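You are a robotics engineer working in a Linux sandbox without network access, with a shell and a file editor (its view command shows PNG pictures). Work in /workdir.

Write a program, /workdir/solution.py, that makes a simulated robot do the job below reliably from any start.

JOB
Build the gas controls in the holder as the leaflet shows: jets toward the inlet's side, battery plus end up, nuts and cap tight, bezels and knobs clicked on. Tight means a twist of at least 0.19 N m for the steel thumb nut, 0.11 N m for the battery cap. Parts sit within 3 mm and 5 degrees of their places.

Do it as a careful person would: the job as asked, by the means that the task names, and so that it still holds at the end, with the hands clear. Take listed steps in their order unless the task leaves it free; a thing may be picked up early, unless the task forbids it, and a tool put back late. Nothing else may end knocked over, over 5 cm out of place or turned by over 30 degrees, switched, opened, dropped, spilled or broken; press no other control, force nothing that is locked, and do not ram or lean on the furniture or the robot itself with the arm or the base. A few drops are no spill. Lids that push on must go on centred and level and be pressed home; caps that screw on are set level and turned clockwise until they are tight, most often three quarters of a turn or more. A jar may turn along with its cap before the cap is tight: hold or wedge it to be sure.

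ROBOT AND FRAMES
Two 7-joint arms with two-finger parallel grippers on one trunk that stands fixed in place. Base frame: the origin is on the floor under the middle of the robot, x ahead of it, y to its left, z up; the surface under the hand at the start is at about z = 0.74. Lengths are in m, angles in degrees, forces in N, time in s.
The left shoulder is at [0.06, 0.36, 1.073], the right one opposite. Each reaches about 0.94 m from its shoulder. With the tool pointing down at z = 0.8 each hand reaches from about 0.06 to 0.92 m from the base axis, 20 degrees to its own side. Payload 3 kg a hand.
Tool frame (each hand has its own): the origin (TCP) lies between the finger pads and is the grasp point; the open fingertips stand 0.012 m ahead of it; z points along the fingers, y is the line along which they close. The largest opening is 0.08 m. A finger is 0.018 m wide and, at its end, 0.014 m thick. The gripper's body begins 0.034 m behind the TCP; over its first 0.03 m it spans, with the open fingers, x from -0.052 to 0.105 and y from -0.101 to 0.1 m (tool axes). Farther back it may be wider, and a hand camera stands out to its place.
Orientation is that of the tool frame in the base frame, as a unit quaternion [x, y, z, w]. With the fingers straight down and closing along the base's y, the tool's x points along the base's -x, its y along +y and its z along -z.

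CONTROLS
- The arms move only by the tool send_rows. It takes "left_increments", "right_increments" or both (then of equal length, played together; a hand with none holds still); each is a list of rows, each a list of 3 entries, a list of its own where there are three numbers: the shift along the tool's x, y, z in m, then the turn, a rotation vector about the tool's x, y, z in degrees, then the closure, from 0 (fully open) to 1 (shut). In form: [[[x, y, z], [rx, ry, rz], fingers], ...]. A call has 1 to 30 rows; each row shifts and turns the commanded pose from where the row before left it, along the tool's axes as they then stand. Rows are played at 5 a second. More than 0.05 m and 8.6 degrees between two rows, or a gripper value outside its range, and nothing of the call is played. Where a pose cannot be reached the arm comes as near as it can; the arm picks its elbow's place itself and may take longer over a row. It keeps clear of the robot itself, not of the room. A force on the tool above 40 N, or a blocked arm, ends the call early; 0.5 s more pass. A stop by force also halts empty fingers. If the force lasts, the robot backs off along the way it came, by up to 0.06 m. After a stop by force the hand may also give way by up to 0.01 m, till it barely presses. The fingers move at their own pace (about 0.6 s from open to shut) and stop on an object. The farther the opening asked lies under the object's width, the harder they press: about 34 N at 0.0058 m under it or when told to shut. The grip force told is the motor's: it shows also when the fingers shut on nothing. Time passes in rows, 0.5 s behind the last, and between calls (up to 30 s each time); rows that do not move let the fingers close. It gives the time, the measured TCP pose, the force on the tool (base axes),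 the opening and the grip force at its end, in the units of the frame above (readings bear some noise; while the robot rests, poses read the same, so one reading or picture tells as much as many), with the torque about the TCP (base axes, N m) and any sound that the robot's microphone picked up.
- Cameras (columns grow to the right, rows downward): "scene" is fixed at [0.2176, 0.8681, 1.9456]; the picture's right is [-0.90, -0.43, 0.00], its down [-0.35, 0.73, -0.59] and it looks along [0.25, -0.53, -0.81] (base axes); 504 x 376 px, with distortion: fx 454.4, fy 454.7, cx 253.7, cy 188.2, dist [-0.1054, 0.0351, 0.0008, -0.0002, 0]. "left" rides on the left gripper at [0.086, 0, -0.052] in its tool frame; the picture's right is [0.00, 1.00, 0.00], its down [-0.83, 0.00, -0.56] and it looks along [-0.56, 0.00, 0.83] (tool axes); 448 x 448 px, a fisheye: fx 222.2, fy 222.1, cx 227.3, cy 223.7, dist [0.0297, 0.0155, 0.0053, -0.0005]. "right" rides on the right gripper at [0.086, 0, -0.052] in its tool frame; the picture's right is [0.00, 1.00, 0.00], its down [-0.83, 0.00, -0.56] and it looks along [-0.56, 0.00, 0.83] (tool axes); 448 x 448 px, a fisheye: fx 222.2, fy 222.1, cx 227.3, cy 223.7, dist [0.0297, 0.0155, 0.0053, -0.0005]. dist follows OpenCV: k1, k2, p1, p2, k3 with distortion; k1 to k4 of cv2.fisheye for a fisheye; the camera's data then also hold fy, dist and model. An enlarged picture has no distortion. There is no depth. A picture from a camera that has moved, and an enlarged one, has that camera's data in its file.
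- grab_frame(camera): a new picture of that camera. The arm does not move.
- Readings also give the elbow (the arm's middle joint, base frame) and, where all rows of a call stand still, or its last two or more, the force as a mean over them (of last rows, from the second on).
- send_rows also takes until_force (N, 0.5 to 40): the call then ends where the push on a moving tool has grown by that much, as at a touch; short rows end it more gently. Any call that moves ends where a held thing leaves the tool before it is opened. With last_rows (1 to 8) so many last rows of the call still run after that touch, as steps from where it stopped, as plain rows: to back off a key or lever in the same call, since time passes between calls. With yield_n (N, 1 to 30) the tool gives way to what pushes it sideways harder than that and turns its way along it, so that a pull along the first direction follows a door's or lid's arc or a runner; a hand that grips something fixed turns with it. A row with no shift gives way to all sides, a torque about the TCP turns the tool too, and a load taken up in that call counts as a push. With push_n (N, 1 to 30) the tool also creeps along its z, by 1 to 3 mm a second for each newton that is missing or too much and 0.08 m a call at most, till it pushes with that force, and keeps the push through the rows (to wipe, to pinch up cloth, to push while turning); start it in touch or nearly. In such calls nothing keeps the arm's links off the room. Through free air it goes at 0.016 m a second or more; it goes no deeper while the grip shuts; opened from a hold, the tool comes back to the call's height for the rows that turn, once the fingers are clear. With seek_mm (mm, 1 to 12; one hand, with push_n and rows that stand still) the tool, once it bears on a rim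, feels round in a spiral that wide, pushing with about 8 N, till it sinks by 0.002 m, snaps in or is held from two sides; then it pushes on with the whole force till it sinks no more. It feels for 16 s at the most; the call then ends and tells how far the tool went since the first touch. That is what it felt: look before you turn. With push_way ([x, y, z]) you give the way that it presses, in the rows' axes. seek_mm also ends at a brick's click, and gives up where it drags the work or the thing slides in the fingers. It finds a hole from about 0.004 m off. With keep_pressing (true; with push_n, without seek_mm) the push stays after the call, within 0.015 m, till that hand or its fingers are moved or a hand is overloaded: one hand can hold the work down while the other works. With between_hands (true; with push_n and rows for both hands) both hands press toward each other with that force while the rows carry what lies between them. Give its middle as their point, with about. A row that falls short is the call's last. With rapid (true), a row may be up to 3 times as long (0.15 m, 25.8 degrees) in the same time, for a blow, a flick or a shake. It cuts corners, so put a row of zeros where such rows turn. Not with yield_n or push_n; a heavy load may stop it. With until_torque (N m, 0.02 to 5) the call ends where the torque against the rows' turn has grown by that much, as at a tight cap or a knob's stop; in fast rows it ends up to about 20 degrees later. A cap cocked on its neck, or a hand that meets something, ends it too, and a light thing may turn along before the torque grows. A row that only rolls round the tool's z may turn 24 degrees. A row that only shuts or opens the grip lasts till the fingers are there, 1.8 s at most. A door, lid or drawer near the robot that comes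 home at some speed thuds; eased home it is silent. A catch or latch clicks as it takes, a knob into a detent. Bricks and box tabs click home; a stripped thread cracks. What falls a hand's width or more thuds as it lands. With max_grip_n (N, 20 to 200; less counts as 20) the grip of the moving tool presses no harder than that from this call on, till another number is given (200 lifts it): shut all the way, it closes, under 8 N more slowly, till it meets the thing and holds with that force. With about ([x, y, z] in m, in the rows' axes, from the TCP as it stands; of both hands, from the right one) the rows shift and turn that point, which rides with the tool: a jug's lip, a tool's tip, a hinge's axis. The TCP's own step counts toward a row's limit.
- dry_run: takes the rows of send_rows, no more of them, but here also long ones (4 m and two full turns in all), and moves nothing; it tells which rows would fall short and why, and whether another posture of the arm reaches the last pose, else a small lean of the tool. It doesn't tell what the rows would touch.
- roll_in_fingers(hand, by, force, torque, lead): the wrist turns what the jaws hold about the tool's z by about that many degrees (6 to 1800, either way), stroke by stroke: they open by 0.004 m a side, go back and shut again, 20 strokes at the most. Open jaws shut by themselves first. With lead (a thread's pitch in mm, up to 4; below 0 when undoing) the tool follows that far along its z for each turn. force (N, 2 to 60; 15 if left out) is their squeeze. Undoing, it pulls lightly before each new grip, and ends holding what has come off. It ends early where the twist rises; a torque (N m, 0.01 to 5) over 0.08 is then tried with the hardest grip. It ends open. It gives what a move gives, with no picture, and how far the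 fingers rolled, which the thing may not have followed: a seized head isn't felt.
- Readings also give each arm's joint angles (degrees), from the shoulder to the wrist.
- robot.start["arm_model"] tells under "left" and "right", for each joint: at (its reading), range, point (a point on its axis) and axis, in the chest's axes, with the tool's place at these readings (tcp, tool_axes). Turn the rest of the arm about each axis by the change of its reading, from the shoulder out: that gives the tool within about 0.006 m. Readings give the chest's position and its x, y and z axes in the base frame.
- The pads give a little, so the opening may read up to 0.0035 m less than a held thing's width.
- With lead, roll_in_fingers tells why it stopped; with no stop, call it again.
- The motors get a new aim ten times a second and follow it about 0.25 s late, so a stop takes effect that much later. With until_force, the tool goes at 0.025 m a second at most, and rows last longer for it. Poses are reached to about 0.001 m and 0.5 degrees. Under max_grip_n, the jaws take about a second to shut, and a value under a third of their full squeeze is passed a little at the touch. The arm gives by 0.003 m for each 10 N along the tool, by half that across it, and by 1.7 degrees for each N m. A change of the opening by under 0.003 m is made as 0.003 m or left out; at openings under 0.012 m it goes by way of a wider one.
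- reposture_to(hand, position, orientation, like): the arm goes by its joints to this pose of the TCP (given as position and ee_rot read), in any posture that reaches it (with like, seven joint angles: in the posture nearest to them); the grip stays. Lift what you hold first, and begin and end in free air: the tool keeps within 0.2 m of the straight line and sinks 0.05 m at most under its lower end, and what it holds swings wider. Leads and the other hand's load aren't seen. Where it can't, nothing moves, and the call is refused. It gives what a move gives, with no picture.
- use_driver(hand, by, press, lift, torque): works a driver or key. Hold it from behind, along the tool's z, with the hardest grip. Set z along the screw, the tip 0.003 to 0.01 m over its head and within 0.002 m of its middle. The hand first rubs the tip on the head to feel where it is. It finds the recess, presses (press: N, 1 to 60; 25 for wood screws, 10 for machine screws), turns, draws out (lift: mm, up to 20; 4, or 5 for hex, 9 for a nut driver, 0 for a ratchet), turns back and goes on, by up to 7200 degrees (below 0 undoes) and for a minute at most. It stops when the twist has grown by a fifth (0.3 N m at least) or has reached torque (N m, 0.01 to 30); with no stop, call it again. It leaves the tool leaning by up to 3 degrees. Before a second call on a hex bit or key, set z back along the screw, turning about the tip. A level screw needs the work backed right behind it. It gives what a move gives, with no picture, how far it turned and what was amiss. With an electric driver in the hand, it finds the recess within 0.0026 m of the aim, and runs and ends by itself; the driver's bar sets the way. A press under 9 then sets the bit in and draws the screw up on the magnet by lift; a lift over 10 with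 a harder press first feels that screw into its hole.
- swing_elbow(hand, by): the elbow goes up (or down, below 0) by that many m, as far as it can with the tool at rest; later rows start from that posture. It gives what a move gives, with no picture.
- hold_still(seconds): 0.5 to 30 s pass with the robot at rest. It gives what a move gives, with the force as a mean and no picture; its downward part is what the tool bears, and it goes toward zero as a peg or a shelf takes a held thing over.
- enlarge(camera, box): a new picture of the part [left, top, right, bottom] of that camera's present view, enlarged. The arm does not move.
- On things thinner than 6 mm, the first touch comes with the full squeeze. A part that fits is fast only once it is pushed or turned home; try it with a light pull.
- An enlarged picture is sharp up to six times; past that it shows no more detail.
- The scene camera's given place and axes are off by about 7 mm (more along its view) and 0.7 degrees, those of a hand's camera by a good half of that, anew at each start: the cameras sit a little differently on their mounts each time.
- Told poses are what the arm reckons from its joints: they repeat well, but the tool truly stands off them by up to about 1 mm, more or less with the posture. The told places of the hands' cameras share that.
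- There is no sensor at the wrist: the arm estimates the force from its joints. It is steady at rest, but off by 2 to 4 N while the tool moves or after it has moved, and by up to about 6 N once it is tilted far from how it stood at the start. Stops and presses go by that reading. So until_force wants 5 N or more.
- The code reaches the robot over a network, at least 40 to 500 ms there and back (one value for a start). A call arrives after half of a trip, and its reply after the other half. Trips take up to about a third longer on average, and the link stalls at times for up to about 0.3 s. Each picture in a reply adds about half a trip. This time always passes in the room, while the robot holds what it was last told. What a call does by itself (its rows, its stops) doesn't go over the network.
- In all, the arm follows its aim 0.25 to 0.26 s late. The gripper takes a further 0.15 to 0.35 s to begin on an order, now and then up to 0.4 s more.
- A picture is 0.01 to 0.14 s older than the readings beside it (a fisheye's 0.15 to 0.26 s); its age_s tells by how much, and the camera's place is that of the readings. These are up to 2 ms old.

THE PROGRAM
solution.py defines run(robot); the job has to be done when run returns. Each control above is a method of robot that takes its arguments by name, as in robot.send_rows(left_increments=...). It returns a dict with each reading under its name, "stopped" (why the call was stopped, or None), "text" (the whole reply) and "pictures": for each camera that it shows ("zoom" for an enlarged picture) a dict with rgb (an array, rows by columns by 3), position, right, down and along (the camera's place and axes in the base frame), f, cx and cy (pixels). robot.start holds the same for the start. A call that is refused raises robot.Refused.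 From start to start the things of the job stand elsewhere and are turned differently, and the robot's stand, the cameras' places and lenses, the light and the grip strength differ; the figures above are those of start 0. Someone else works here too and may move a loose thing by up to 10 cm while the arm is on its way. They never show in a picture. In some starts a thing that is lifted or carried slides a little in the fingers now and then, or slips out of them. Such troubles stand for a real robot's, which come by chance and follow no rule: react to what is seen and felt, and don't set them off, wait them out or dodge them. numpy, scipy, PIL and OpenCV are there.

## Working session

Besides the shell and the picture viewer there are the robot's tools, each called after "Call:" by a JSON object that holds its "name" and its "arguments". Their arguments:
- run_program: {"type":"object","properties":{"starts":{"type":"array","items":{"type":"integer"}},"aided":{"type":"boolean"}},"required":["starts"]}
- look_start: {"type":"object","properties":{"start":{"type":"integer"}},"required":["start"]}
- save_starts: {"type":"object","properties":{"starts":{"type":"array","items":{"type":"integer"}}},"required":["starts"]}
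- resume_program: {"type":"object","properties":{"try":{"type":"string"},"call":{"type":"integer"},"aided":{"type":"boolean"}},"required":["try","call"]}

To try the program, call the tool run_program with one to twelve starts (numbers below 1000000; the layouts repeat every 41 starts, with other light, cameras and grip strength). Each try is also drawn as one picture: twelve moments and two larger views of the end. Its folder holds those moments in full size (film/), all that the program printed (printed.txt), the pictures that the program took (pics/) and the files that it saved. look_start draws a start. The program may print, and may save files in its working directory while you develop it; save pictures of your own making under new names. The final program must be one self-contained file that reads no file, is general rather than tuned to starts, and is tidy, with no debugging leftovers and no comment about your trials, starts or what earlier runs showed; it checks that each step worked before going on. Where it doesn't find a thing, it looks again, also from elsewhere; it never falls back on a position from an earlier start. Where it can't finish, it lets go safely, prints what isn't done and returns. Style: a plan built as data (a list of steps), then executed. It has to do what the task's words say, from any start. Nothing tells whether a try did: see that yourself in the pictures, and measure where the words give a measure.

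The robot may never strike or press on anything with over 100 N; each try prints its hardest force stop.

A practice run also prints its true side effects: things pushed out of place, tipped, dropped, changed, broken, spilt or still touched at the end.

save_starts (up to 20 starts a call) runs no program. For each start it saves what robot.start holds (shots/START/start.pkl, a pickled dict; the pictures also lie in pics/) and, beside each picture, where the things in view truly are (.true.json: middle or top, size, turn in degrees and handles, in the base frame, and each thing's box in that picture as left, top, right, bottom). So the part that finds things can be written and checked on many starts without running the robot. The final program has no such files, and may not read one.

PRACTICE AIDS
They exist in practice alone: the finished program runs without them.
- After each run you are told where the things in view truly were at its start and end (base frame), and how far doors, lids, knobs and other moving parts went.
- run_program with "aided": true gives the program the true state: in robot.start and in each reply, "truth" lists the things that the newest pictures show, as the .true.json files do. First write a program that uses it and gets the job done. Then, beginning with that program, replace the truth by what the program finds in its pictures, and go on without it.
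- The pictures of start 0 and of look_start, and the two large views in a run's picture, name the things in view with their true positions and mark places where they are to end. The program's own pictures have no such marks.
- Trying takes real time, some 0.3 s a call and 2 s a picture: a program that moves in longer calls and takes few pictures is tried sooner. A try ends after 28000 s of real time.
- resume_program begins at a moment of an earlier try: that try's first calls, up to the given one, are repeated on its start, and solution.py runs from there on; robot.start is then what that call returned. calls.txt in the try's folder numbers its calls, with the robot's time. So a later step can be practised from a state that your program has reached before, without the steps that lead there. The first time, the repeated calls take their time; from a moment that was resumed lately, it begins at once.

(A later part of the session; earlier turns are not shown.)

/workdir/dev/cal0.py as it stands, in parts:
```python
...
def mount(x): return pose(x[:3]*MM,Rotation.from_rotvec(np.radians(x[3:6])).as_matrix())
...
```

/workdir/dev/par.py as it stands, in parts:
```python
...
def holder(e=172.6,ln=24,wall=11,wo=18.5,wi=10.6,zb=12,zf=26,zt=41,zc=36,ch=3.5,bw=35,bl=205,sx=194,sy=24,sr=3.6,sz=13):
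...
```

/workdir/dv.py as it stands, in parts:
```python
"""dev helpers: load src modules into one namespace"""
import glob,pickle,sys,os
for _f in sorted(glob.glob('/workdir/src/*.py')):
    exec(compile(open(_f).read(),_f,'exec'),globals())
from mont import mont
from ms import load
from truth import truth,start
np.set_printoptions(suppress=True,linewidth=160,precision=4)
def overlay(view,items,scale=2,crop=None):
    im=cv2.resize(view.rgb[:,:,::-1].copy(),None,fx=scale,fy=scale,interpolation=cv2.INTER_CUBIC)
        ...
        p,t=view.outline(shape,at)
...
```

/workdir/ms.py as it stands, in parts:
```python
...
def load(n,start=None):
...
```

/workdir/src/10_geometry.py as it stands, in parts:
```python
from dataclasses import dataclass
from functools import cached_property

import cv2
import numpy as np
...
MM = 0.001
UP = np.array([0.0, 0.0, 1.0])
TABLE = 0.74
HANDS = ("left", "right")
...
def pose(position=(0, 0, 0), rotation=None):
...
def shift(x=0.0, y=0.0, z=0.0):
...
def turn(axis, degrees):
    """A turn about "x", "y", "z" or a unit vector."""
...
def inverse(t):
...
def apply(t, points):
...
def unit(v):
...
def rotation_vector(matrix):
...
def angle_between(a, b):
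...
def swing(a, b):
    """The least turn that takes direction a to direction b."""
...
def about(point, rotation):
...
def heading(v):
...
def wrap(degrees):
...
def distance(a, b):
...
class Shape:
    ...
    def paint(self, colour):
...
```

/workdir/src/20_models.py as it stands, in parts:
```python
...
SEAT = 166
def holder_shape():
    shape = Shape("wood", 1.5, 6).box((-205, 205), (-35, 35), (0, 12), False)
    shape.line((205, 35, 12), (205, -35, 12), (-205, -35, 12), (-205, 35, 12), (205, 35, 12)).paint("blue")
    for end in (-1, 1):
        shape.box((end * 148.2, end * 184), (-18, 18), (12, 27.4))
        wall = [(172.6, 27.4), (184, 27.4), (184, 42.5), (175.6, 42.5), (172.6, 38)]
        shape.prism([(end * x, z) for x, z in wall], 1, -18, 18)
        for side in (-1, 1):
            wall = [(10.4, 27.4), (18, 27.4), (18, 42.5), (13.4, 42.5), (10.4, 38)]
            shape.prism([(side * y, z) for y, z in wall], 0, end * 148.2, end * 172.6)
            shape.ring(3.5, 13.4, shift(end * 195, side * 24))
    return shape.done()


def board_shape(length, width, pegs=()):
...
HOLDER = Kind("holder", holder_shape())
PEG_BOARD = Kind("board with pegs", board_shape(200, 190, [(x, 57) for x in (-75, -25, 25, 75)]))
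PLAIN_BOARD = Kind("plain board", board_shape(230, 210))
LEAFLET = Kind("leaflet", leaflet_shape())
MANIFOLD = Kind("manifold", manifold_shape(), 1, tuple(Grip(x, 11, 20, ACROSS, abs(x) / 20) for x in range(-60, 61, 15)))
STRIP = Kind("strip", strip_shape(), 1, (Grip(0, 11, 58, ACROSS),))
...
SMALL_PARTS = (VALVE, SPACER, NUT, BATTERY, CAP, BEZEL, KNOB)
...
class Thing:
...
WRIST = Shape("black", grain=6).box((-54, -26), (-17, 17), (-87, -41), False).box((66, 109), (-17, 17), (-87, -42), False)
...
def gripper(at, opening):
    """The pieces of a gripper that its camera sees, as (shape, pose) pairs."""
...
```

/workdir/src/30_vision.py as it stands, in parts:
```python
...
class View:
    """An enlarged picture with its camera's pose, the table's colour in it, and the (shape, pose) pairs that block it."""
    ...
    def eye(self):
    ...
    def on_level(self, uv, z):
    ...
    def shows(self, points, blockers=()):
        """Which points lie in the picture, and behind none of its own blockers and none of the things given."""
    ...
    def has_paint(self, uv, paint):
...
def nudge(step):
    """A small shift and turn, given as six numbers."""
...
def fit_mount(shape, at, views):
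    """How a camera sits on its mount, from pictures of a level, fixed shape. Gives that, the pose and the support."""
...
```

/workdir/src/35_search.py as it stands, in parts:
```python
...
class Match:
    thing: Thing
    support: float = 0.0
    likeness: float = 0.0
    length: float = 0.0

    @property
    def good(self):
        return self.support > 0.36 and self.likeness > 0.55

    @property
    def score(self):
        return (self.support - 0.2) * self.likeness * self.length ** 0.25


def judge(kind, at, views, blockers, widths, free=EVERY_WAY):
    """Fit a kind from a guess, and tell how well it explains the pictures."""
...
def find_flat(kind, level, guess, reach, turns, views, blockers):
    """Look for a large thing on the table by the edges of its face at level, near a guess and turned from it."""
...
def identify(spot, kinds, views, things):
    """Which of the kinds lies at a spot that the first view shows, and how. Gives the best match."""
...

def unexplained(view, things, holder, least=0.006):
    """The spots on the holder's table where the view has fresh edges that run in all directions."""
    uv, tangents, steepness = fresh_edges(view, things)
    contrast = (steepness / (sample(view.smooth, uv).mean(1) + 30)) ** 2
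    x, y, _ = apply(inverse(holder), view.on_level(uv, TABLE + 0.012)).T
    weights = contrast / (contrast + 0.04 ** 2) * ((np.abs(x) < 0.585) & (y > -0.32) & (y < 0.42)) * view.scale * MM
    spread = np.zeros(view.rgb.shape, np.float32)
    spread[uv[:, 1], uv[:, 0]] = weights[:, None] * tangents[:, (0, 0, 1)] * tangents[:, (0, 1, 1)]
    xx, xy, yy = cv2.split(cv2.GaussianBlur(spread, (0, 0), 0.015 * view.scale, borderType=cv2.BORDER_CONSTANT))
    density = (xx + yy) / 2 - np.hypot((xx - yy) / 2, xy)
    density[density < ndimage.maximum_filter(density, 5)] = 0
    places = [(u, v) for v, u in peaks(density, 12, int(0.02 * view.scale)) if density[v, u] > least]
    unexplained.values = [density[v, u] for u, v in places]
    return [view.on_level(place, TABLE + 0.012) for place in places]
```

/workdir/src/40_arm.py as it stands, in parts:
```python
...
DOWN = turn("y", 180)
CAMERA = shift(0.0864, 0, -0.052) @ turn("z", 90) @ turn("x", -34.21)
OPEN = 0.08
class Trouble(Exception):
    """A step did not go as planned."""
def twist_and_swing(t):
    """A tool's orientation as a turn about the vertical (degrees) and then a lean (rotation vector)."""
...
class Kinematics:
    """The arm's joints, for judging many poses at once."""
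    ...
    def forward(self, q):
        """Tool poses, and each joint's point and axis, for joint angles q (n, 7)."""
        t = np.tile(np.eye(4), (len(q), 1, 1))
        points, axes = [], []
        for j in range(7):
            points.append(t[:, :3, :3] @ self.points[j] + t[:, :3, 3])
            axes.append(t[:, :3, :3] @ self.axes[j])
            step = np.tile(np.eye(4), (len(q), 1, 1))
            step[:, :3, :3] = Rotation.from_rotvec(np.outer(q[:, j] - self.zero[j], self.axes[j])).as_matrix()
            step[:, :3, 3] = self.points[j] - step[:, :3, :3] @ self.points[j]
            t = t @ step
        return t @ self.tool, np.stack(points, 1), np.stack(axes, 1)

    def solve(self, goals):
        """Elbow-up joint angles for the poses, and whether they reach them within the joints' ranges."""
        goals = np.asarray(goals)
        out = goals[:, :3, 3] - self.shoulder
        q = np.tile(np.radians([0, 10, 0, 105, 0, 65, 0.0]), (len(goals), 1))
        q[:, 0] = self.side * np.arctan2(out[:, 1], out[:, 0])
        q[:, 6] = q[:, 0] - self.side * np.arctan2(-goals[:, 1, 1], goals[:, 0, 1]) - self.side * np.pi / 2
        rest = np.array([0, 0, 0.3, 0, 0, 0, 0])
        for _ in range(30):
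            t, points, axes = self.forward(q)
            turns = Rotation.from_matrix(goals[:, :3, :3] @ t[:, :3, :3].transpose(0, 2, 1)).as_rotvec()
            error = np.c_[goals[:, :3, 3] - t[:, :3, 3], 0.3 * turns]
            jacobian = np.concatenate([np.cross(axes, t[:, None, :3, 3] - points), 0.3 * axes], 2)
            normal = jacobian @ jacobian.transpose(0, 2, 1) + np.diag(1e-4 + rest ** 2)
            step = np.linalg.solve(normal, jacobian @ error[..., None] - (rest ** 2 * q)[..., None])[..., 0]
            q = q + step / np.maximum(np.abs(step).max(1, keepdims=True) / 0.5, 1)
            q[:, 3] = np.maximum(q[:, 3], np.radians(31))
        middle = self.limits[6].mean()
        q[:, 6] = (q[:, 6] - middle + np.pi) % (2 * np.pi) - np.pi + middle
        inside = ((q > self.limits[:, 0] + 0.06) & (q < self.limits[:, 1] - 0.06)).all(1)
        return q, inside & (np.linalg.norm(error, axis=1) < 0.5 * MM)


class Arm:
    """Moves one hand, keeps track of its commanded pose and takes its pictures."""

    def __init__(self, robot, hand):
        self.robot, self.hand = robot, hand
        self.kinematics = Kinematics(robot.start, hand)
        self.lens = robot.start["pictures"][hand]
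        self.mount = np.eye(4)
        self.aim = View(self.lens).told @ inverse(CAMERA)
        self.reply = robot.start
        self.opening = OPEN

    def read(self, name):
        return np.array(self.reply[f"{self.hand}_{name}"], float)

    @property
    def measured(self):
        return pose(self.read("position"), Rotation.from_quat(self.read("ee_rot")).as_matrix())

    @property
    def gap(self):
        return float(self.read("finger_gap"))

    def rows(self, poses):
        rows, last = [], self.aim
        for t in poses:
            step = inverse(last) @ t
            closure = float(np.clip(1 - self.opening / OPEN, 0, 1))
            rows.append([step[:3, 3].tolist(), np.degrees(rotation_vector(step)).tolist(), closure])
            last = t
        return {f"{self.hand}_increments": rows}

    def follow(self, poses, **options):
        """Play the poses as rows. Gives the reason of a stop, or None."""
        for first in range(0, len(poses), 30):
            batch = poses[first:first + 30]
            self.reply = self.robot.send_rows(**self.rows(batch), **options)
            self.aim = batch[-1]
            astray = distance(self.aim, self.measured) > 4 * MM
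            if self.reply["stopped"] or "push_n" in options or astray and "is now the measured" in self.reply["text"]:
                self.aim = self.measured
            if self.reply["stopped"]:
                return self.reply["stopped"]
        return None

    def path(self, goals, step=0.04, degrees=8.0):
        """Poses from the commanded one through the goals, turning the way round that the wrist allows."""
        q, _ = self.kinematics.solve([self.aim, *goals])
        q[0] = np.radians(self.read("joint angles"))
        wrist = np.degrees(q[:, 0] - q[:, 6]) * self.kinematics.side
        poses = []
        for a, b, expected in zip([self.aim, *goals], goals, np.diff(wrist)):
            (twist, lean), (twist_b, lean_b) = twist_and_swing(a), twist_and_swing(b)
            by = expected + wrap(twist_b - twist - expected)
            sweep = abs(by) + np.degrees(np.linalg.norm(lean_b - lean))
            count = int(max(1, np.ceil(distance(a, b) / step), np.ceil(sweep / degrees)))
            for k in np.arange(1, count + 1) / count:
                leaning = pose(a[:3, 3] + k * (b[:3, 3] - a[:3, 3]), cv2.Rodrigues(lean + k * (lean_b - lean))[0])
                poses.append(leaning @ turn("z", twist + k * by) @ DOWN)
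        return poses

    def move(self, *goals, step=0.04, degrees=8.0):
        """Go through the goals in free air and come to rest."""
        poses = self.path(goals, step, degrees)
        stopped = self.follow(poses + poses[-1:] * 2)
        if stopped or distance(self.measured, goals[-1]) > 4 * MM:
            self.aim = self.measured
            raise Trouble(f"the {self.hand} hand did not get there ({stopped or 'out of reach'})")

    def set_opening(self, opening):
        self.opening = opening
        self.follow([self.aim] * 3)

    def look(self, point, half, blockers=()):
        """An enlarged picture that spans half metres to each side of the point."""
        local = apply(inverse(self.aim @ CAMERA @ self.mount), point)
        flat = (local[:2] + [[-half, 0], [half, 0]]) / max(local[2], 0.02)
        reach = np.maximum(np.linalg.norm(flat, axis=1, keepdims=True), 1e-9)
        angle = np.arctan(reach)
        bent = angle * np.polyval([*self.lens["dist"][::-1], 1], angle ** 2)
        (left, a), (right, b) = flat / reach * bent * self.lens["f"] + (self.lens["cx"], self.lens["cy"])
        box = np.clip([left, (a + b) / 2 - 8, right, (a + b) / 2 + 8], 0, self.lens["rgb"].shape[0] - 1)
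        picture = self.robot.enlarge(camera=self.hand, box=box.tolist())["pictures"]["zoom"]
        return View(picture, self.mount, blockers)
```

View /workdir/v/a.png

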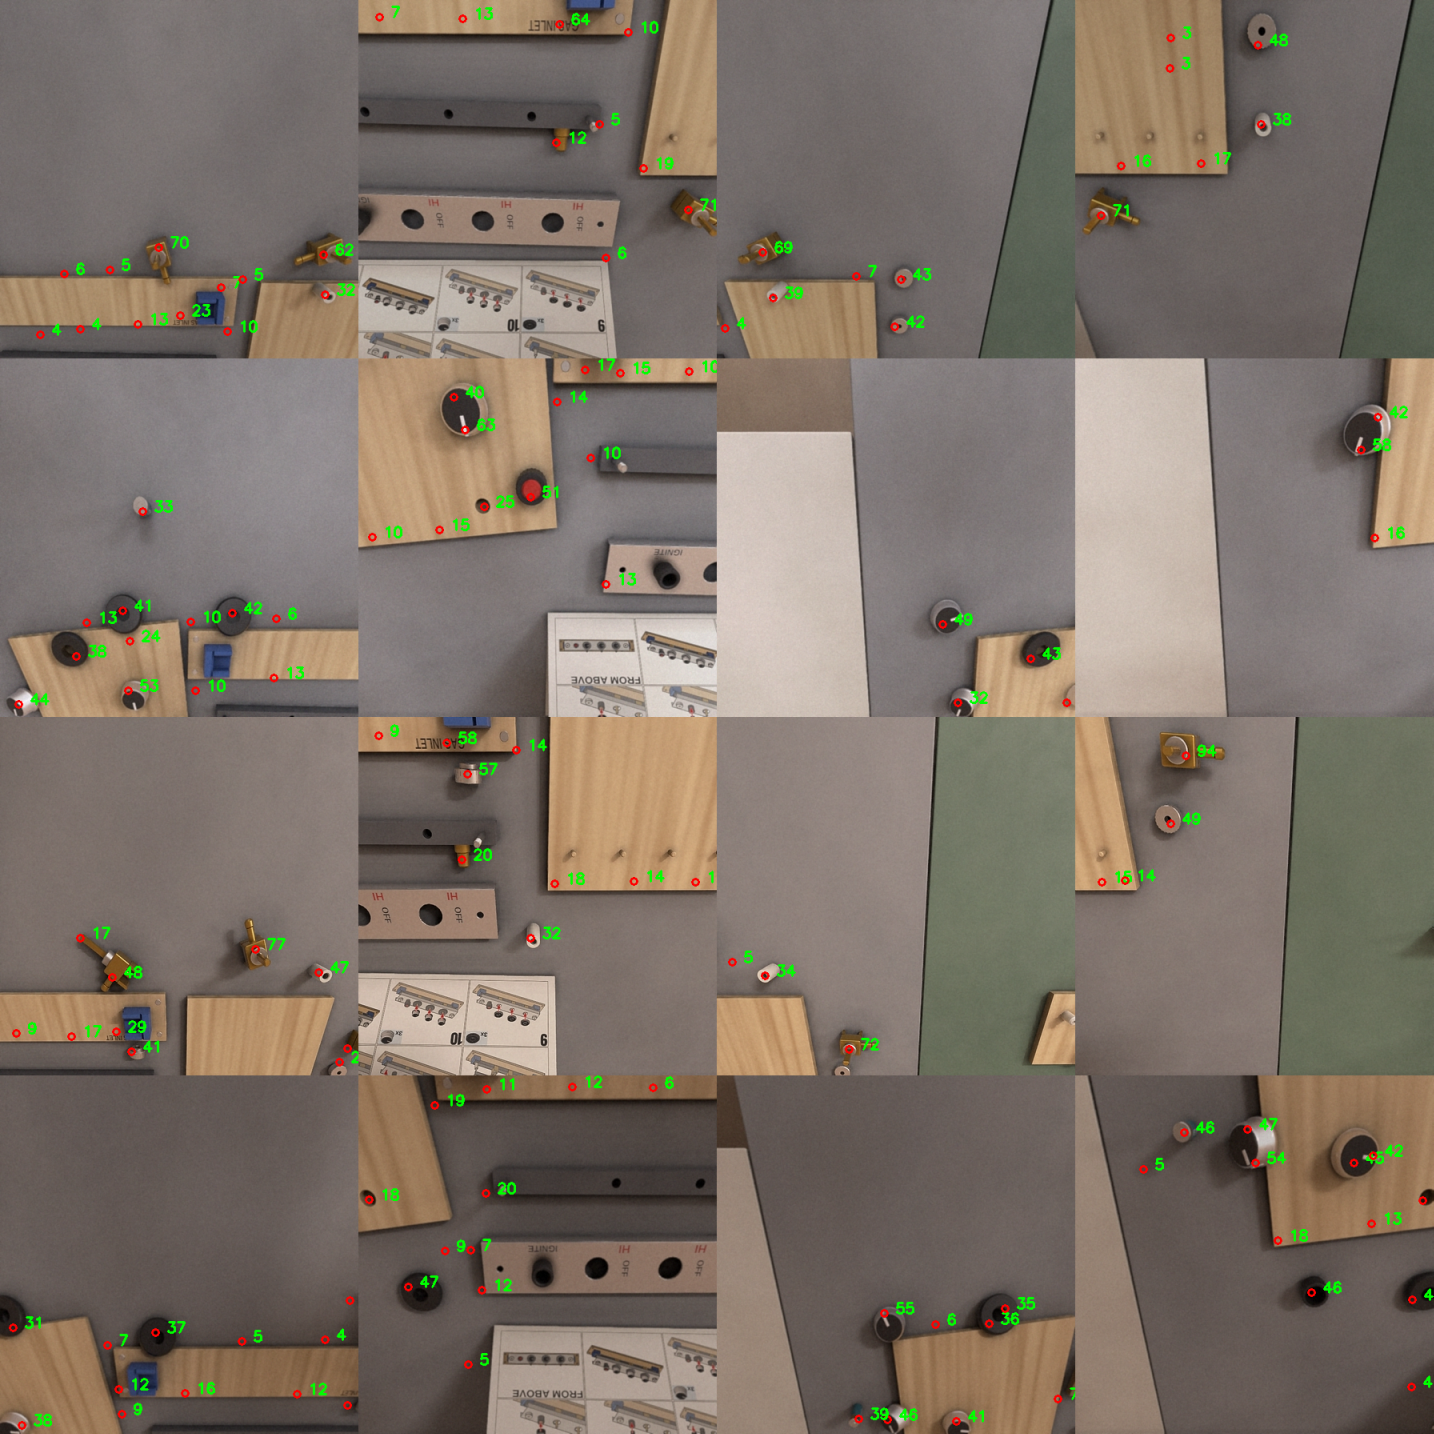

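```bash
cd /workdir && sed -i '/unexplained.values/d; s/def unexplained(view, things, holder, least=0.006)/def unexplained(view, things, holder, least)/' src/35_search.py && python3 - <<'EOF'
s=open('/workdir/src/20_models.py').read()
s=s.replace('''(205, 35, 12)).paint("blue")
''','''(205, 35, 12))
    shape.box((-162, -115), (23, 33), (11, 12), False).paint("blue")
''')
s=s.replace('board_shape(230, 210))','board_shape(230, 210))')
open('/workdir/src/20_models.py','w').write(s)
s=open('/workdir/src/40_arm.py').read()
a=s[:s.index('class Arm:')]
a=a.replace('''        for _ in range(30):
            t, points, axes = self.forward(q)''','''        for _ in range(24):
            t, points, axes = self.forward(q)''').replace('''            jacobian = np.concatenate(''','''            if np.abs(error).max() < 0.2 * MM:
                break
            jacobian = np.concatenate(''')
a=a.replace('''        return q, inside & (np.linalg.norm(error, axis=1) < 0.5 * MM)
''','''        clear_of_trunk = (goals[:, 0] @ CAMERA[:, 3] > 0.26) & (goals[:, 0, 3] > 0.26)
        return q, inside & clear_of_trunk & (np.linalg.norm(error, axis=1) < 0.5 * MM)

    def wrist_points(self, q):
        """For each posture, points on the skin of the wrist's bend."""
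        _, points, axes = self.forward(q)
        ball = unit(np.array(list(product((-1, 0, 1), repeat=3)))) * 0.06
        return np.concatenate([(points[:, 5] + side * axes[:, 5])[:, None] + ball for side in (-0.05, 0.05)], 1)
''')
a+='''class Arm:
    """Moves one hand, keeps track of its commanded pose and of what it holds, and takes its pictures."""

    def __init__(self, robot, hand):
        self.robot, self.hand = robot, hand
        self.kinematics = Kinematics(robot.start, hand)
        self.lens = robot.start["pictures"][hand]
        self.mount, self.grey = np.eye(4), np.median(self.lens["rgb"], axis=(0, 1))
        self.aim = View(self.lens).told @ inverse(CAMERA)
        self.reply = robot.start
        self.opening = OPEN
        self.held = None
        self.rest = pose((0.36, np.sign(self.kinematics.shoulder[1]) * 0.52, 1.1)) @ DOWN

    def read(self, name):
        return np.array(self.reply[f"{self.hand}_{name}"], float)

    @property
    def measured(self):
        return pose(self.read("position"), Rotation.from_quat(self.read("ee_rot")).as_matrix())

    @property
    def gap(self):
        return float(self.read("finger_gap"))

    def reaches(self, poses):
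        return self.kinematics.solve(poses)[1]

    def rows(self, poses):
        rows, last = [], self.aim
        for t in poses:
            step = inverse(last) @ t
            closure = float(np.clip(1 - self.opening / OPEN, 0, 1))
            rows.append([step[:3, 3].tolist(), np.degrees(rotation_vector(step)).tolist(), closure])
            last = t
        return {f"{self.hand}_increments": rows}

    def follow(self, poses, **options):
        """Play the poses as rows. Gives the reason of a stop, or None."""
        for first in range(0, len(poses), 30):
            batch = poses[first:first + 30]
            self.reply = self.robot.send_rows(**self.rows(batch), **options)
            self.aim = batch[-1]
            if self.reply["stopped"] or "push_n" in options or "is now the measured" in self.reply["text"]:
                self.aim = self.measured
            if self.reply["stopped"]:
                return self.reply["stopped"]
        return None

    def command(self, control, **options):
        """Run one of the robot's own motions."""
        self.reply = getattr(self.robot, control)(hand=self.hand, **options)
        self.aim = self.measured

    def path(self, goals, step=0.04, degrees=8.0):
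        """Poses from the commanded one through the goals, turning the way round that the wrist allows."""
        q, _ = self.kinematics.solve([self.aim, *goals])
        q[0] = np.radians(self.read("joint angles"))
        wrist = np.degrees(q[:, 0] - q[:, 6]) * self.kinematics.side
        poses = []
        for a, b, expected in zip([self.aim, *goals], goals, np.diff(wrist)):
            (twist, lean), (twist_b, lean_b) = twist_and_swing(a), twist_and_swing(b)
            by = wrap(twist_b - twist)
            by = expected + wrap(by - expected) if abs(by) > 15 or abs(expected) > 270 else by
            sweep = abs(by) + np.degrees(np.linalg.norm(lean_b - lean))
            count = int(max(1, np.ceil(distance(a, b) / step), np.ceil(sweep / degrees)))
            for k in np.arange(1, count + 1) / count:
                leaning = pose(a[:3, 3] + k * (b[:3, 3] - a[:3, 3]), cv2.Rodrigues(lean + k * (lean_b - lean))[0])
                poses.append(leaning @ turn("z", twist + k * by) @ DOWN)
        return poses

    def move(self, *goals, step=0.04, ease=()):
        """Go through the goals in free air, the last of the way in the short steps of ease, and come to rest."""
        poses = self.path(goals, step)
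        if len(ease) and distance([self.aim, *goals][-2], goals[-1]) > sum(ease):
            way = unit(goals[-1][:3, 3] - [self.aim, *goals][-2][:3, 3])
            last = [pose(-way * left) @ goals[-1] for left in np.cumsum([0, *ease[::-1]])[::-1]]
            poses = self.path([*goals[:-1], last[0]], step) + last[1:]
        stopped = self.follow(poses + poses[-1:] * 2)
        if stopped or distance(self.measured, goals[-1]) > 4 * MM:
            self.aim = self.measured
            raise Trouble(f"the {self.hand} hand did not get there ({stopped or 'out of reach'})")

    def set_opening(self, opening):
        self.opening = opening
        self.follow([self.aim] * 5)

    def look(self, point, half):
        """An enlarged picture that spans half metres to each side of the point."""
        local = apply(inverse(self.aim @ CAMERA @ self.mount), point)
        flat = (local[:2] + [[-half, 0], [half, 0]]) / max(local[2], 0.02)
        reach = np.maximum(np.linalg.norm(flat, axis=1, keepdims=True), 1e-9)
        angle = np.arctan(reach)
        bent = angle * np.polyval([*self.lens["dist"][::-1], 1], angle ** 2)
        (left, a), (right, b) = flat / reach * bent * self.lens["f"] + (self.lens["cx"], self.lens["cy"])
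        left, row = np.clip([left, (a + b) / 2 - 8], 0, self.lens["rgb"].shape[0] - 41)
        box = [left, row, np.clip(right, left + 40, self.lens["rgb"].shape[1] - 1), row + 16]
        view = View(self.robot.enlarge(camera=self.hand, box=list(map(float, box)))["pictures"]["zoom"], self.mount, self.grey)
        view.blockers = gripper(view.tool, max(self.gap, self.held.width if self.held else 0))
        return view
'''
open('/workdir/src/40_arm.py','w').write(a)
s=open('/workdir/src/30_vision.py').read()
s=s.replace('''    @property
    def scale(self):''','''    @property
    def tool(self):
        return self.told @ inverse(CAMERA)

    @property
    def scale(self):''')
open('/workdir/src/30_vision.py','w').write(s)
s=open('/workdir/src/10_geometry.py').read()
s=s.replace('from functools import cached_property\n','from functools import cached_property\nfrom itertools import product\n')
open('/workdir/src/10_geometry.py','w').write(s)
EOF
cat > src/50_planning.py <<'EOF'


# ---------------------------------------------------------------- planning grasps and ways

BACK_OFF = 0.045
MOST_LEAN = 56


def clearance(points, things, most=0.02):
    """About how far the points keep from the table and the things."""
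    least = min(most, points[:, 2].min() - TABLE)
    low, high = points.min(0), points.max(0)
    for thing in things:
        shape, middle = thing.shape, thing.middle
        if np.linalg.norm(middle - np.clip(middle, low, high)) < shape.radius + most:
            local = apply(inverse(thing.at), points)
            near = ((local > shape.low - most) & (local < shape.high + most)).all(1)
            if near.any():
                least = min(least, shape.depth(local[near]).min())
    return least


def hand_points(tool, opening):
    return np.vstack([apply(at, shape.skin) for shape, at in [*gripper(tool, opening), (WRIST, tool)]])


@dataclass(eq=False)
class Hold:
    """A way to hold a thing: the tool's pose in the thing's frame, and how far it slants off the thing's axis."""
    thing: Thing
    tool: np.ndarray
    width: float
    slant: float = 0.0
    cost: float = 0.0
    opening: float = OPEN

    def carried(self, tool):
        """The thing as it is when the tool is at this pose."""
        return Thing(self.thing.kind, tool @ inverse(self.tool))


def holds(thing, slants):
    """All ways to hold a thing from above with one of these slants, the best first."""
    level = heading(thing.at[2, :2]) if thing.tilt > 5 else 0.0
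    found = []
    for grip in thing.kind.grips:
        for spin, slant in product(grip.turns or level + np.arange(0, 360, 15), slants):
            tool = shift(grip.x * MM, 0, grip.z * MM) @ turn("z", spin) @ turn("y", slant) @ DOWN
            _, roll, rise = (thing.at @ tool)[2, :3]
            lean = np.degrees(np.arccos(np.clip(-rise, -1, 1)))
            if lean < MOST_LEAN and abs(roll) < 0.45:
                cost = grip.cost + lean / 25 + abs(roll) * 6
                found += [Hold(thing, tool @ shift(0, 0, -depth * MM), grip.width * MM, slant, cost + extra)
                          for depth, extra in ((0, 0), (3, 0.3), (5.5, 0.8), (8, 2), (10, 4))]
    return sorted(found, key=lambda hold: hold.cost)


def crowding(room):
    """The cost of working with little room."""
    return np.inf if room < 1.2 * MM else max(0.0, 3.5 - room / MM) ** 2 / 2 + max(0.0, 8 - room / MM) / 8


def hand_cost(arm, tool, opening, things):
    """The cost of having the hand at a pose, by the room that it has there."""
    cost = crowding(clearance(hand_points(tool, opening), things, 8 * MM))
    if cost < np.inf:
        q, reached = arm.kinematics.solve([tool, tool @ shift(0, 0, -BACK_OFF)])
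        if not reached.all() or clearance(arm.kinematics.wrist_points(q)[0], things) < 5 * MM:
            return np.inf
    return cost


def pick_cost(arm, hold, things):
    """The cost of taking a thing this way; sets the opening to come with."""
    own = hand_points(hold.tool, hold.width)
    own = own[(np.linalg.norm(own - hold.thing.shape.middle, axis=1) < hold.thing.shape.radius)]
    if hold.thing.shape.depth(own).min(initial=0) < -0.3 * MM:
        return np.inf
    tool, costs = hold.thing.at @ hold.tool, {}
    for spare, extra in ((0.014, 0.0), (0.007, 1.0)):
        opening = min(hold.width + spare, OPEN)
        costs[opening] = extra + hand_cost(arm, tool, opening, things)
        if costs[opening] <= 1.0:
            break
    hold.opening = min(costs, key=costs.get)
    on_the_way = np.vstack([hand_points(tool @ shift(0, 0, -back), hold.opening) for back in (0.015, 0.03, BACK_OFF)])
    return costs[hold.opening] if clearance(on_the_way, [*things, hold.thing], 2 * MM) > MM else np.inf


@dataclass
class Transfer:
    """An arm takes a thing with a hold, and brings the tool to a pose."""
    arm: Arm
    hold: Hold
    tool: np.ndarray
    cost: float


def cheapest(transfers, things, place_cost):
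    """The best of the transfers once the room at both ends is counted in, or None."""
    best, picks = None, {}
    for transfer in sorted(transfers, key=lambda t: t.cost):
        if best and transfer.cost > best.cost - 0.5:
            break
        if transfer.hold not in picks:
            picks[transfer.hold] = pick_cost(transfer.arm, transfer.hold, things)
        transfer.cost += picks[transfer.hold]
        if transfer.cost < (best.cost if best else np.inf):
            transfer.cost += place_cost(transfer)
            if transfer.cost < (best.cost if best else np.inf):
                best = transfer
    return best


def reachable_holds(arm, thing, slants):
    found = holds(thing, slants)
    if np.linalg.norm((thing.middle - arm.kinematics.shoulder)[:2]) > 0.9 + thing.shape.radius or not found:
        return []
    return [hold for hold, reached in zip(found, arm.reaches([thing.at @ hold.tool for hold in found])) if reached]


def facing_cost(arm, tool):
    """The cost of a tool turned far from the way that the arm points."""
    return abs(wrap(twist_and_swing(tool)[0] - heading(tool[:3, 3] - arm.kinematics.shoulder))) / 180


def plan_fitting(arms, thing, step, things):
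    """A transfer that takes a thing straight to its place."""
    target, transfers = step.target(), []
    for arm in arms:
        for hold in reachable_holds(arm, thing, [0]):
            tools = [target @ hold.tool] if thing.kind.keyed else [
                target @ turn("z", spin - heading(hold.tool[:3, 1]) + 90) @ hold.tool for spin in step.spins]
            cost = hold.cost + facing_cost(arm, thing.at @ hold.tool)
            transfers += [Transfer(arm, hold, tool, cost + facing_cost(arm, tool)) for tool in tools]
    transfers = [t for arm in arms for t in within_reach(arm, [t for t in transfers if t.arm is arm])]
    return cheapest(transfers, things,
                    lambda t: hand_cost(t.arm, shift(0, 0, step.let_go) @ t.tool, t.hold.width + 0.01, things))


def within_reach(arm, transfers):
    reached = arm.reaches([transfer.tool for transfer in transfers]) if transfers else []
    return [transfer for transfer, ok in zip(transfers, reached) if ok]


def free_spots(arms, thing, holder, things):
    """Places on the table to put a thing down, each with its cost: roomy ones that both hands reach come first."""
    spots = []
    for x, y in product(np.arange(-0.4, 0.41, 0.03), np.arange(-0.21, 0.2, 0.03)):
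        spot = apply(holder, (x, y, 0))
        farthest = max(np.linalg.norm((spot - arm.kinematics.shoulder)[:2]) for arm in arms)
        if spot[0] > 0.33 and farthest < 0.76:
            room = min(other.shape.depth(apply(inverse(other.at), spot + np.outer((0.01, 0.03), UP))).min() for other in things)
            if room > min(thing.shape.radius, 0.04) + 0.012:
                spots.append((max(0.0, 0.11 - room) * 40 + max(0.0, farthest - 0.62) * 15, spot))
    chosen = []
    for cost, spot in sorted(spots, key=lambda s: s[0]):
        if all(np.linalg.norm(spot - other) > 0.05 for _, other in chosen):
            chosen.append((cost, spot))
    return chosen[:10]


def plan_setting_down(arms, thing, holder, things, useful):
    """A transfer that stands a thing upright where it is handy, or, if it is upside down, lays it on its side."""
    spots, transfers, verdicts = free_spots(arms, thing, holder, things), [], {}
    roll = 90 if thing.tilt > 125 else 0
    for arm in arms:
        for hold in reachable_holds(arm, thing, np.arange(-180, 180, 5.0)):
            upright = hold.slant - np.sign(hold.slant) * roll
            for askew in (0, 4, 8, 12):
                lean = upright - np.sign(upright) * askew
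                if -41 < lean < MOST_LEAN and (askew == 0 or abs(upright) > 25):
                    transfers.append(Transfer(arm, hold, turn("y", lean) @ DOWN, hold.cost + askew / 3 + abs(lean) / 25))

    def place_cost(transfer):
        arm, hold, leaning = transfer.arm, transfer.hold, transfer.tool
        body = hold.carried(leaning)
        leaning = pose(-body.middle * (1, 1, 0) + UP * (TABLE - apply(body.at, body.shape.corners)[:, 2].min())) @ leaning
        least = crowding(clearance(hand_points(leaning, hold.width + 0.01), [], 8 * MM))
        if least == np.inf:
            return least
        square = heading(holder[:3, 0]) - heading(body.at[:3, 0])
        options = [(cost, pose(spot * (1, 1, 0)) @ turn("z", square + spin) @ leaning)
                   for cost, spot in spots for spin in range(0, 360, 30)]
        options = [(cost + facing_cost(arm, tool), tool) for (cost, tool), reached
                   in zip(options, arm.reaches([tool for _, tool in options]) if options else []) if reached]
        for cost, tool in sorted(options, key=lambda option: option[0]):
            body = hold.carried(tool)
            if clearance(apply(shift(0, 0, 0.01) @ body.at, body.shape.skin), things) > 8 * MM:
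                cost += hand_cost(arm, tool, hold.width + 0.01, things)
                key = (*body.middle[:2].round(2), round(heading(body.at[:3, 0]) / 30))
                if cost < np.inf and (roll or verdicts.setdefault(key, verdicts[key] if key in verdicts else useful(settled(body)))):
                    transfer.tool = tool
                    return cost
        return np.inf

    return cheapest(transfers, things, place_cost)


def settled(thing):
    """A thing that was let go a little askew, as it comes to rest on the table."""
    axis = thing.at[:3, 2]
    at = about(thing.middle, swing(axis, UP if thing.tilt < 45 else unit(axis * (1, 1, 0)))) @ thing.at
    return Thing(thing.kind, shift(0, 0, TABLE - apply(at, thing.shape.corners)[:, 2].min()) @ at)


def room_along(arm, poses, things):
    """The least room that the hand and its load have at these poses."""
    opening, least = max(arm.gap, arm.opening), 0.02
    for tool in poses:
        points = hand_points(tool, opening)
        if arm.held:
            points = np.vstack([points, apply(arm.held.carried(tool).at, arm.held.thing.shape.skin)])
        least = min(least, clearance(points, things))
    return least


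def lowest_point(arm, tool):
    corners = [apply(at, shape.corners) for shape, at in [*gripper(tool, OPEN), (WRIST, tool)]]
    if arm.held:
        corners.append(apply(arm.held.carried(tool).at, arm.held.thing.shape.corners))
    return np.vstack(corners)[:, 2].min()


def routes(arm, goal):
    """Ways to a goal, as lists of poses to pass: the straight one if it is short, then ever higher and wider ones."""
    start = arm.aim
    if distance(start, goal) < 0.16 and np.linalg.norm(rotation_vector(inverse(start) @ goal)) < 0.3:
        yield [goal]
    for height in (0.09, 0.135, 0.17, 0.22, 0.28):
        a, b = (shift(0, 0, max(0.0, TABLE + height - lowest_point(arm, t))) @ t for t in (start, goal))
        yield [a, b, goal]
        for pull in (0.05, 0.12):
            near_a, near_b = (pose(pull * unit((arm.kinematics.shoulder - t[:3, 3]) * (1, 1, 0))) @ t for t in (a, b))
            yield [near_a, near_b, goal]
            yield [a, pose(near_b[:3, 3], a[:3, :3]), near_b, goal]
            yield [a, near_a, pose(near_a[:3, 3], b[:3, :3]), b, goal]


def plan_route(arm, goal, things):
    wanted = min(0.012, room_along(arm, [arm.aim, goal], things) - MM)
    for route in routes(arm, goal):
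        poses = arm.path(route, 0.02, 5)
        q, reached = arm.kinematics.solve(poses)
        if reached[2:].all() and clearance(np.vstack(arm.kinematics.wrist_points(q)), things) > 2 * MM:
            if all(room_along(arm, [tool], things) > wanted for tool in poses):
                return route
    raise Trouble(f"no clear way for the {arm.hand} hand")


def sight(point, offset, yaw, lean):
    """The tool's pose that puts its camera at an offset from a point."""
    attitude = turn("z", yaw) @ turn("y", lean) @ DOWN
    return pose(point + offset - apply(attitude, CAMERA[:3, 3])) @ attitude


def vantages(arm, point, height, things, first=(-0.05, 0.0)):
    """Two poses from which the camera sees a point well: one near the offset first, one well apart from it."""
    options = []
    for x, y, yaw, lean in product(np.arange(-1.2, 0.4, 0.2), np.arange(-0.8, 0.9, 0.2), (-45, 0, 45), (-25, 0, 20)):
        offset = np.array([x, y, 1.0]) * height
        tool = sight(point, offset, yaw, lean)
        aside = angle_between((tool @ CAMERA)[:3, 2], -offset)
        if aside < 24:
            options.append((tool, offset[:2], aside / 600 + abs(yaw) / 2000 + abs(lean) / 2000))
    options = [option for option, reached in zip(options, arm.reaches([tool for tool, _, _ in options])) if reached]

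    def best(cost):
        for tool, offset, extra in sorted(options, key=lambda option: cost(option[1]) + option[2]):
            if room_along(arm, [tool], things) > 0.015:
                return tool, offset
        raise Trouble(f"the {arm.hand} hand finds no place to look from")

    tool, at = best(lambda offset: np.linalg.norm(offset - first))
    return tool, best(lambda offset: 0.4 * np.linalg.norm(offset) - min(np.linalg.norm(offset - at), 0.6 * height))[0]
EOF
cat > src/60_bench.py <<'EOF'


# ---------------------------------------------------------------- knowing where everything is

class Bench:
    """The two arms, and what is known of the things on the table."""

    def __init__(self, robot):
        self.arms = [Arm(robot, hand) for hand in HANDS]
        self.things = []
        self.holder = None

    def others(self, *things):
        return [thing for thing in self.things if thing not in things]

    def nearest_arm(self, point):
        return min(self.arms, key=lambda arm: np.linalg.norm(point - arm.kinematics.shoulder))

    def missing(self, kinds=(MANIFOLD, STRIP, *SMALL_PARTS)):
        return [kind for kind in kinds if sum(thing.kind is kind for thing in self.things) < kind.count]

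    def travel(self, arm, goal):
        """Bring a hand to a pose by a clear way, with the other hand at rest."""
        for other in self.arms:
            if other is not arm and goal is not arm.rest and distance(other.aim, other.rest) > 0.01:
                self.travel(other, other.rest)
        arm.move(*plan_route(arm, goal, self.others(arm.held and arm.held.thing)))
        if abs(arm.read("joint angles")[2]) > 20 and lowest_point(arm, goal) > TABLE + 0.08:
            arm.command("swing_elbow", by=0.2)
            arm.move(goal)

    def find_holder(self):
        """Find the holder by its two blue seats."""
        for (x, y), arm in product(((0.6, 0.04), (0.6, 0.25), (0.6, -0.2), (0.45, 0.0), (0.8, 0.0)), self.arms):
            centre = np.array([x, y, TABLE])
            self.travel(arm, vantages(arm, centre, 0.45, [])[0])
            view = arm.look(centre, 0.36)
            view.grey = arm.grey = np.median(view.rgb, axis=(0, 1))
            blue = view.has_paint(np.indices(view.rgb.shape[:2]).T, "blue").T
            _, _, sizes, middles = cv2.connectedComponentsWithStats(blue.T.astype(np.uint8))
            seats = view.on_level(middles[1:][sizes[1:, cv2.CC_STAT_AREA] > 100], TABLE + 0.032)
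            for a, b in product(seats, seats):
                if a[1] > b[1] and abs(np.linalg.norm(a - b) - 2 * SEAT * MM) < 0.025:
                    guess = pose(((a + b) / 2 * (1, 1, 0)) + TABLE * UP) @ turn("z", heading(b - a))
                    match = find_flat(HOLDER, 12 * MM, guess, 0.02, np.arange(-3, 3.1, 1), [view], [])
                    if match.support > 0.25 and match.likeness > 0.6:
                        self.holder = Thing(HOLDER, match.thing.at, loose=False)
                        self.things.append(self.holder)
                        return
        raise Trouble("the holder was not found")

    def calibrate(self, arm):
        """Find how the hand's camera sits, from pictures of the nearer seat."""
        side = np.sign(arm.kinematics.shoulder[1])
        seat, views = apply(self.holder.at, (-side * SEAT * MM, 0, 0.03)), []
        for yaw, lean, slope in ((0, -25, 0), (0, 0, 5), (0, 22, 35), (60, 0, 30), (-50, -22, 10), (-70, 15, 35),
                                 (-140, 0, 30), (-150, -20, 5)):
            offset = apply(turn("z", yaw * side) @ turn("y", -slope), 0.24 * UP)
            tool = sight(seat, offset, yaw * side, lean)
            tool = shift(0, 0, max(0.0, TABLE + 0.11 - lowest_point(arm, tool))) @ tool
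            if arm.reaches([tool])[0]:
                self.travel(arm, tool)
                views.append(arm.look(seat, 0.055))
        arm.mount, at, support = fit_mount(HOLDER.shape, self.holder.at, views)
        if support < 0.25:
            raise Trouble(f"the {arm.hand} camera does not see the holder clearly")
        self.holder.at = at

    def patches(self):
        return [apply(self.holder.at, (x, y, 0)) for x in (-0.45, -0.15, 0.15, 0.45)
                for y in ((-0.12, 0.2) if x in (-0.45, 0.15) else (0.2, -0.12))]

    def find_large_things(self, kinds, first=(-0.05, 0.0)):
        views = []
        for centre in self.patches():
            arm = self.nearest_arm(centre)
            self.travel(arm, vantages(arm, centre, 0.36, self.things, first)[0])
            views.append((arm, arm.look(centre, 0.21)))
        for arm in self.arms:
            grey = np.median([view.rgb[::4, ::4] for seer, view in views if seer is arm], axis=(0, 1, 2))
            arm.grey[:] = grey
            for view in [view for seer, view in views if seer is arm]:
                view.grey = grey
        for kind in kinds:
            level, near, reach, turns = LARGE_THINGS[kind]
            match = find_flat(kind, level * MM, self.holder.at @ near, reach, turns, [view for _, view in views], self.things)
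            if match.good:
                match.thing.loose = bool(kind.grips)
                self.things.append(match.thing)

    def scan(self, centre, half=0.2, least=0.022, first=(-0.05, 0.0)):
        """Look over a patch of the table from two places, and add the missing parts that lie there."""
        arm = self.nearest_arm(centre)
        here, there = vantages(arm, centre, 0.24 + half / 2, self.things, first)
        self.travel(arm, here)
        wide = arm.look(centre, half)
        for thing in [t for t in self.things if t.loose and t.kind in SMALL_PARTS]:
            blockers = self.others(thing)
            if wide.shows(apply(thing.at, thing.shape.corners), blockers).mean() > 0.9:
                match = judge(thing.kind, thing.at, [wide], blockers, (1.5, 0.7), (0, 1))
                if match.support < 0.25 or match.likeness < 0.45 or distance(match.thing.at, thing.at) > 4 * MM:
                    self.things.remove(thing)
        spots = [spot for spot in unexplained(wide, self.things, self.holder.at, least) if np.abs(spot - centre).max() < half * 0.85]
        if not spots or not self.missing(SMALL_PARTS):
            return
        views = [arm.look(spot, 0.062) for spot in spots]
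        self.travel(arm, there)
        for spot, view in zip(spots, views):
            taken = any(t.shape.depth(apply(inverse(t.at), spot[None]))[0] < 4 * MM for t in self.things if t.loose)
            if not taken and self.missing(SMALL_PARTS):
                match = identify(spot, SMALL_PARTS, [view, arm.look(spot, 0.062)], self.things)
                if match and match.good:
                    self.note(match.thing)

    def note(self, thing):
        """Add a thing to the list, unless it is on it already."""
        inside = apply(thing.at, (thing.shape.skin + thing.shape.middle) / 2)
        if all((other.shape.depth(apply(inverse(other.at), inside)) < 0).mean() < 0.2 for other in self.things):
            self.things.append(thing)

    def survey(self):
        self.find_holder()
        for arm in self.arms:
            self.calibrate(arm)
        self.find_large_things(list(LARGE_THINGS))
        for centre in self.patches():
            self.scan(centre)


# For each: the height of its face (mm), where on the bench it belongs, how far from there to look, and at what turns.
LARGE_THINGS = {PEG_BOARD: (14, shift(-0.335, 0.06), 0.09, range(-16, 17, 2)),
                PLAIN_BOARD: (14, shift(0.335, 0.06), 0.09, range(-16, 17, 2)),
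                LEAFLET: (0, shift(0, 0.28), 0.09, range(-12, 13)),
                STRIP: (20, shift(0, 0.03), 0.3, range(0, 360, 2)),
                MANIFOLD: (20, shift(0, 0.0), 0.3, range(0, 360, 2))}
EOF
cat > dev/rec.py <<'EOF'


import pickle, os, glob, time, traceback
np.set_printoptions(suppress=True, linewidth=200, precision=4)
class Rec:
    """dev: records all replies; can first replay the replies of an earlier try"""
    def __init__(s, robot, replay=None, upto=0):
        s._r = robot; s.log = []; s.Refused = robot.Refused if robot else RuntimeError; s.old = []; s.upto = 0; s.t0 = time.time()
        s.start = robot.start if robot else None
        if replay:
            s.old = pickle.load(open(replay, 'rb')); s.upto = upto or len(s.old) - 1; s.start = s.unpack(s.old[0][2])
        s.log.append(('start', {}, s.pack(s.start)))
    @staticmethod
    def pack(r):
        r = dict(r); r['pictures'] = {k: {**p, 'rgb': cv2.imencode('.png', p['rgb'])[1]} for k, p in r.get('pictures', {}).items()}; return r
    @staticmethod
    def unpack(r):
        r = dict(r); r['pictures'] = {k: {**p, 'rgb': cv2.imdecode(p['rgb'], 1)} for k, p in r.get('pictures', {}).items()}; return r
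    @property
    def n(s): return len(s.log) - 1
    def __getattr__(s, name):
        def call(**k):
            i = len(s.log)
            if i <= s.upto:
                assert s.old[i][0] == name, f'replay differs at {i}: {s.old[i][0]} vs {name}'
                s.log.append(s.old[i]); return s.unpack(s.old[i][2])
            if s._r is None: raise SystemExit('end of replay')
            r = getattr(s._r, name)(**k); s.log.append((name, k, s.pack(r)))
            return r
        return call
    def save(s, **more):
        if s._r is not None:
            pickle.dump(s.log, open('log.pkl', 'wb'))
            for k, v in more.items(): pickle.dump(v, open(k + '.pkl', 'wb'))
EOF
cat > dev/s1.py <<'EOF'
def run(robot):
    robot=Rec(robot); bench=Bench(robot)
    try:
        bench.survey()
    except Exception: traceback.print_exc()
    for t in bench.things: print(t.kind.name,t.middle.round(4),'tilt %.0f yaw %.0f'%(t.tilt,heading(t.at[:3,0])))
    print('missing',[k.name for k in bench.missing()],robot.n,time.time()-robot.t0,[a.mount[:3,3]*1000 for a in bench.arms])
    robot.save(things=[(t.kind.name,t.at) for t in bench.things])
EOF
cat > dev/fake.py <<'EOF'
from dv import *
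class Fake:
    """kinematic stand-in for offline planning tests"""
    Refused=RuntimeError
    def __init__(s,n):
        s.start=start(n); s.T={h:View(s.start['pictures'][h]).told@inverse(CAMERA) for h in HANDS}; s.K={h:Kinematics(s.start,h) for h in HANDS}; s.gap={h:0.08 for h in HANDS}; s.rows=0
    def send_rows(s,**k):
        r={'stopped':None,'text':''}
        for h in HANDS:
            for d,w,c in k.get(h+'_increments',[]):
                assert np.linalg.norm(d)<=0.05 and np.linalg.norm(w)<=8.6,(d,w)
                s.T[h]=s.T[h]@nudge([*d,*np.radians(w)]); s.gap[h]=0.08*(1-c); s.rows+=1
            r[h+'_position']=s.T[h][:3,3]; r[h+'_ee_rot']=Rotation.from_matrix(s.T[h][:3,:3]).as_quat(); r[h+'_finger_gap']=s.gap[h]
            r[h+'_joint angles']=np.degrees(s.K[h].solve([s.T[h]])[0][0])
        return r
EOF
cat > dev/t5.py <<'EOF'
from dev.fake import *
import time
for n,hx,hy in ((0,0.639,0.087),(23,0.51,-0.07),(1,0.69,0.15)):
    R=Fake(n); B=Bench(R); B.holder=Thing(HOLDER,pose((hx,hy,TABLE))@turn('z',-90),False); B.things=[B.holder,Thing(LEAFLET,B.holder.at@shift(0,0.278),False)]
    t0=time.time()
    a=B.arms[0]; B.travel(a,vantages(a,np.array([0.6,0.04,TABLE]),0.45,[])[0]); print(a.aim[:3,3])
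    for c in B.patches():
        a=B.nearest_arm(c); v=vantages(a,c,0.34,B.things)
        print(a.hand,c[:2],[((t@CAMERA)[:2,3]-c[:2]).round(2) for t in v],[(round(twist_and_swing(t)[0]),round(angle_between(t[:3,2],-UP))) for t in v])
        for t in v: B.travel(a,t)
    print(time.time()-t0,R.rows)
EOF
./py dev/t5.py
```

```text
[0.5734 0.04   1.1116]
left [0.519 0.537] [array([-0.07, -0.  ]), array([-0.14,  0.2 ])] [(0, 20), (-45, 0)]
left [0.839 0.537] [array([-0.14, -0.  ]), array([-0.14,  0.2 ])] [(0, 0), (-45, 0)]
left [0.839 0.237] [array([-0.14, -0.  ]), array([-0.14,  0.2 ])] [(0, 0), (-45, 0)]
left [0.519 0.237] [array([-0.07, -0.  ]), array([-0.14,  0.2 ])] [(0, 20), (-45, 0)]
right [ 0.519 -0.063] [array([-0.07, -0.  ]), array([-0.14,  0.2 ])] [(0, 20), (-45, 0)]
right [ 0.839 -0.063] [array([-0.14, -0.  ]), array([-0.14, -0.2 ])] [(0, 0), (45, 0)]
right [ 0.839 -0.363] [array([-0.14, -0.  ]), array([-0.14,  0.2 ])] [(0, 0), (-45, 0)]
right [ 0.519 -0.363] [array([-0.07, -0.  ]), array([-0.14,  0.2 ])] [(0, 20), (-45, 0)]
1.8173565864562988 246
[0.5734 0.04   1.1116]
left [0.39 0.38] [array([-0.07, -0.  ]), array([-0.07,  0.2 ])] [(0, 20), (-45, 0)]
left [0.71 0.38] [array([-0.07, -0.  ]), array([-0.27, -0.  ])] [(0, 20), (0, 0)]
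left [0.71 0.08] [array([-0.07, -0.  ]), array([-0.27, -0.  ])] [(0, 20), (0, 0)]
left [0.39 0.08] [array([-0.07, -0.  ]), array([-0.07,  0.2 ])] [(0, 20), (-45, 0)]
right [ 0.39 -0.22] [array([-0.07, -0.  ]), array([-0.07,  0.2 ])] [(0, 20), (-45, 0)]
right [ 0.71 -0.22] [array([-0.07, -0.  ]), array([-0.27, -0.  ])] [(0, 20), (0, 0)]
right [ 0.71 -0.52] [array([-0.07, -0.  ]), array([-0.27, -0.  ])] [(0, 20), (0, 0)]
right [ 0.39 -0.52] [array([-0.07, -0.  ]), array([-0.07,  0.2 ])] [(0, 20), (-45, 0)]
1.8279211521148682 217
[0.5734 0.04   1.1116]
left [0.57 0.6 ] [array([-0.07, -0.  ]), array([-0.27, -0.  ])] [(0, 20), (0, 0)]
left [0.89 0.6 ] [array([-0.14, -0.  ]), array([-0.14, -0.2 ])] [(-45, 0), (45, 0)]
left [0.89 0.3 ] [array([-0.14, -0.  ]), array([-0.14,  0.2 ])] [(0, 0), (-45, 0)]
left [0.57 0.3 ] [array([-0.07, -0.  ]), array([-0.27, -0.  ])] [(0, 20), (0, 0)]
left [0.57 0.  ] [array([-0.07, -0.  ]), array([-0.27, -0.  ])] [(0, 20), (0, 0)]
left [0.89 0.  ] [array([-0.2 ,  0.07]), array([-0.14,  0.27])] [(0, 0), (-45, 0)]
right [ 0.89 -0.3 ] [array([-0.14, -0.  ]), array([-0.14,  0.2 ])] [(0, 0), (-45, 0)]
right [ 0.57 -0.3 ] [array([-0.07, -0.  ]), array([-0.27, -0.  ])] [(0, 20), (0, 0)]
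1.878371238708496 244
```

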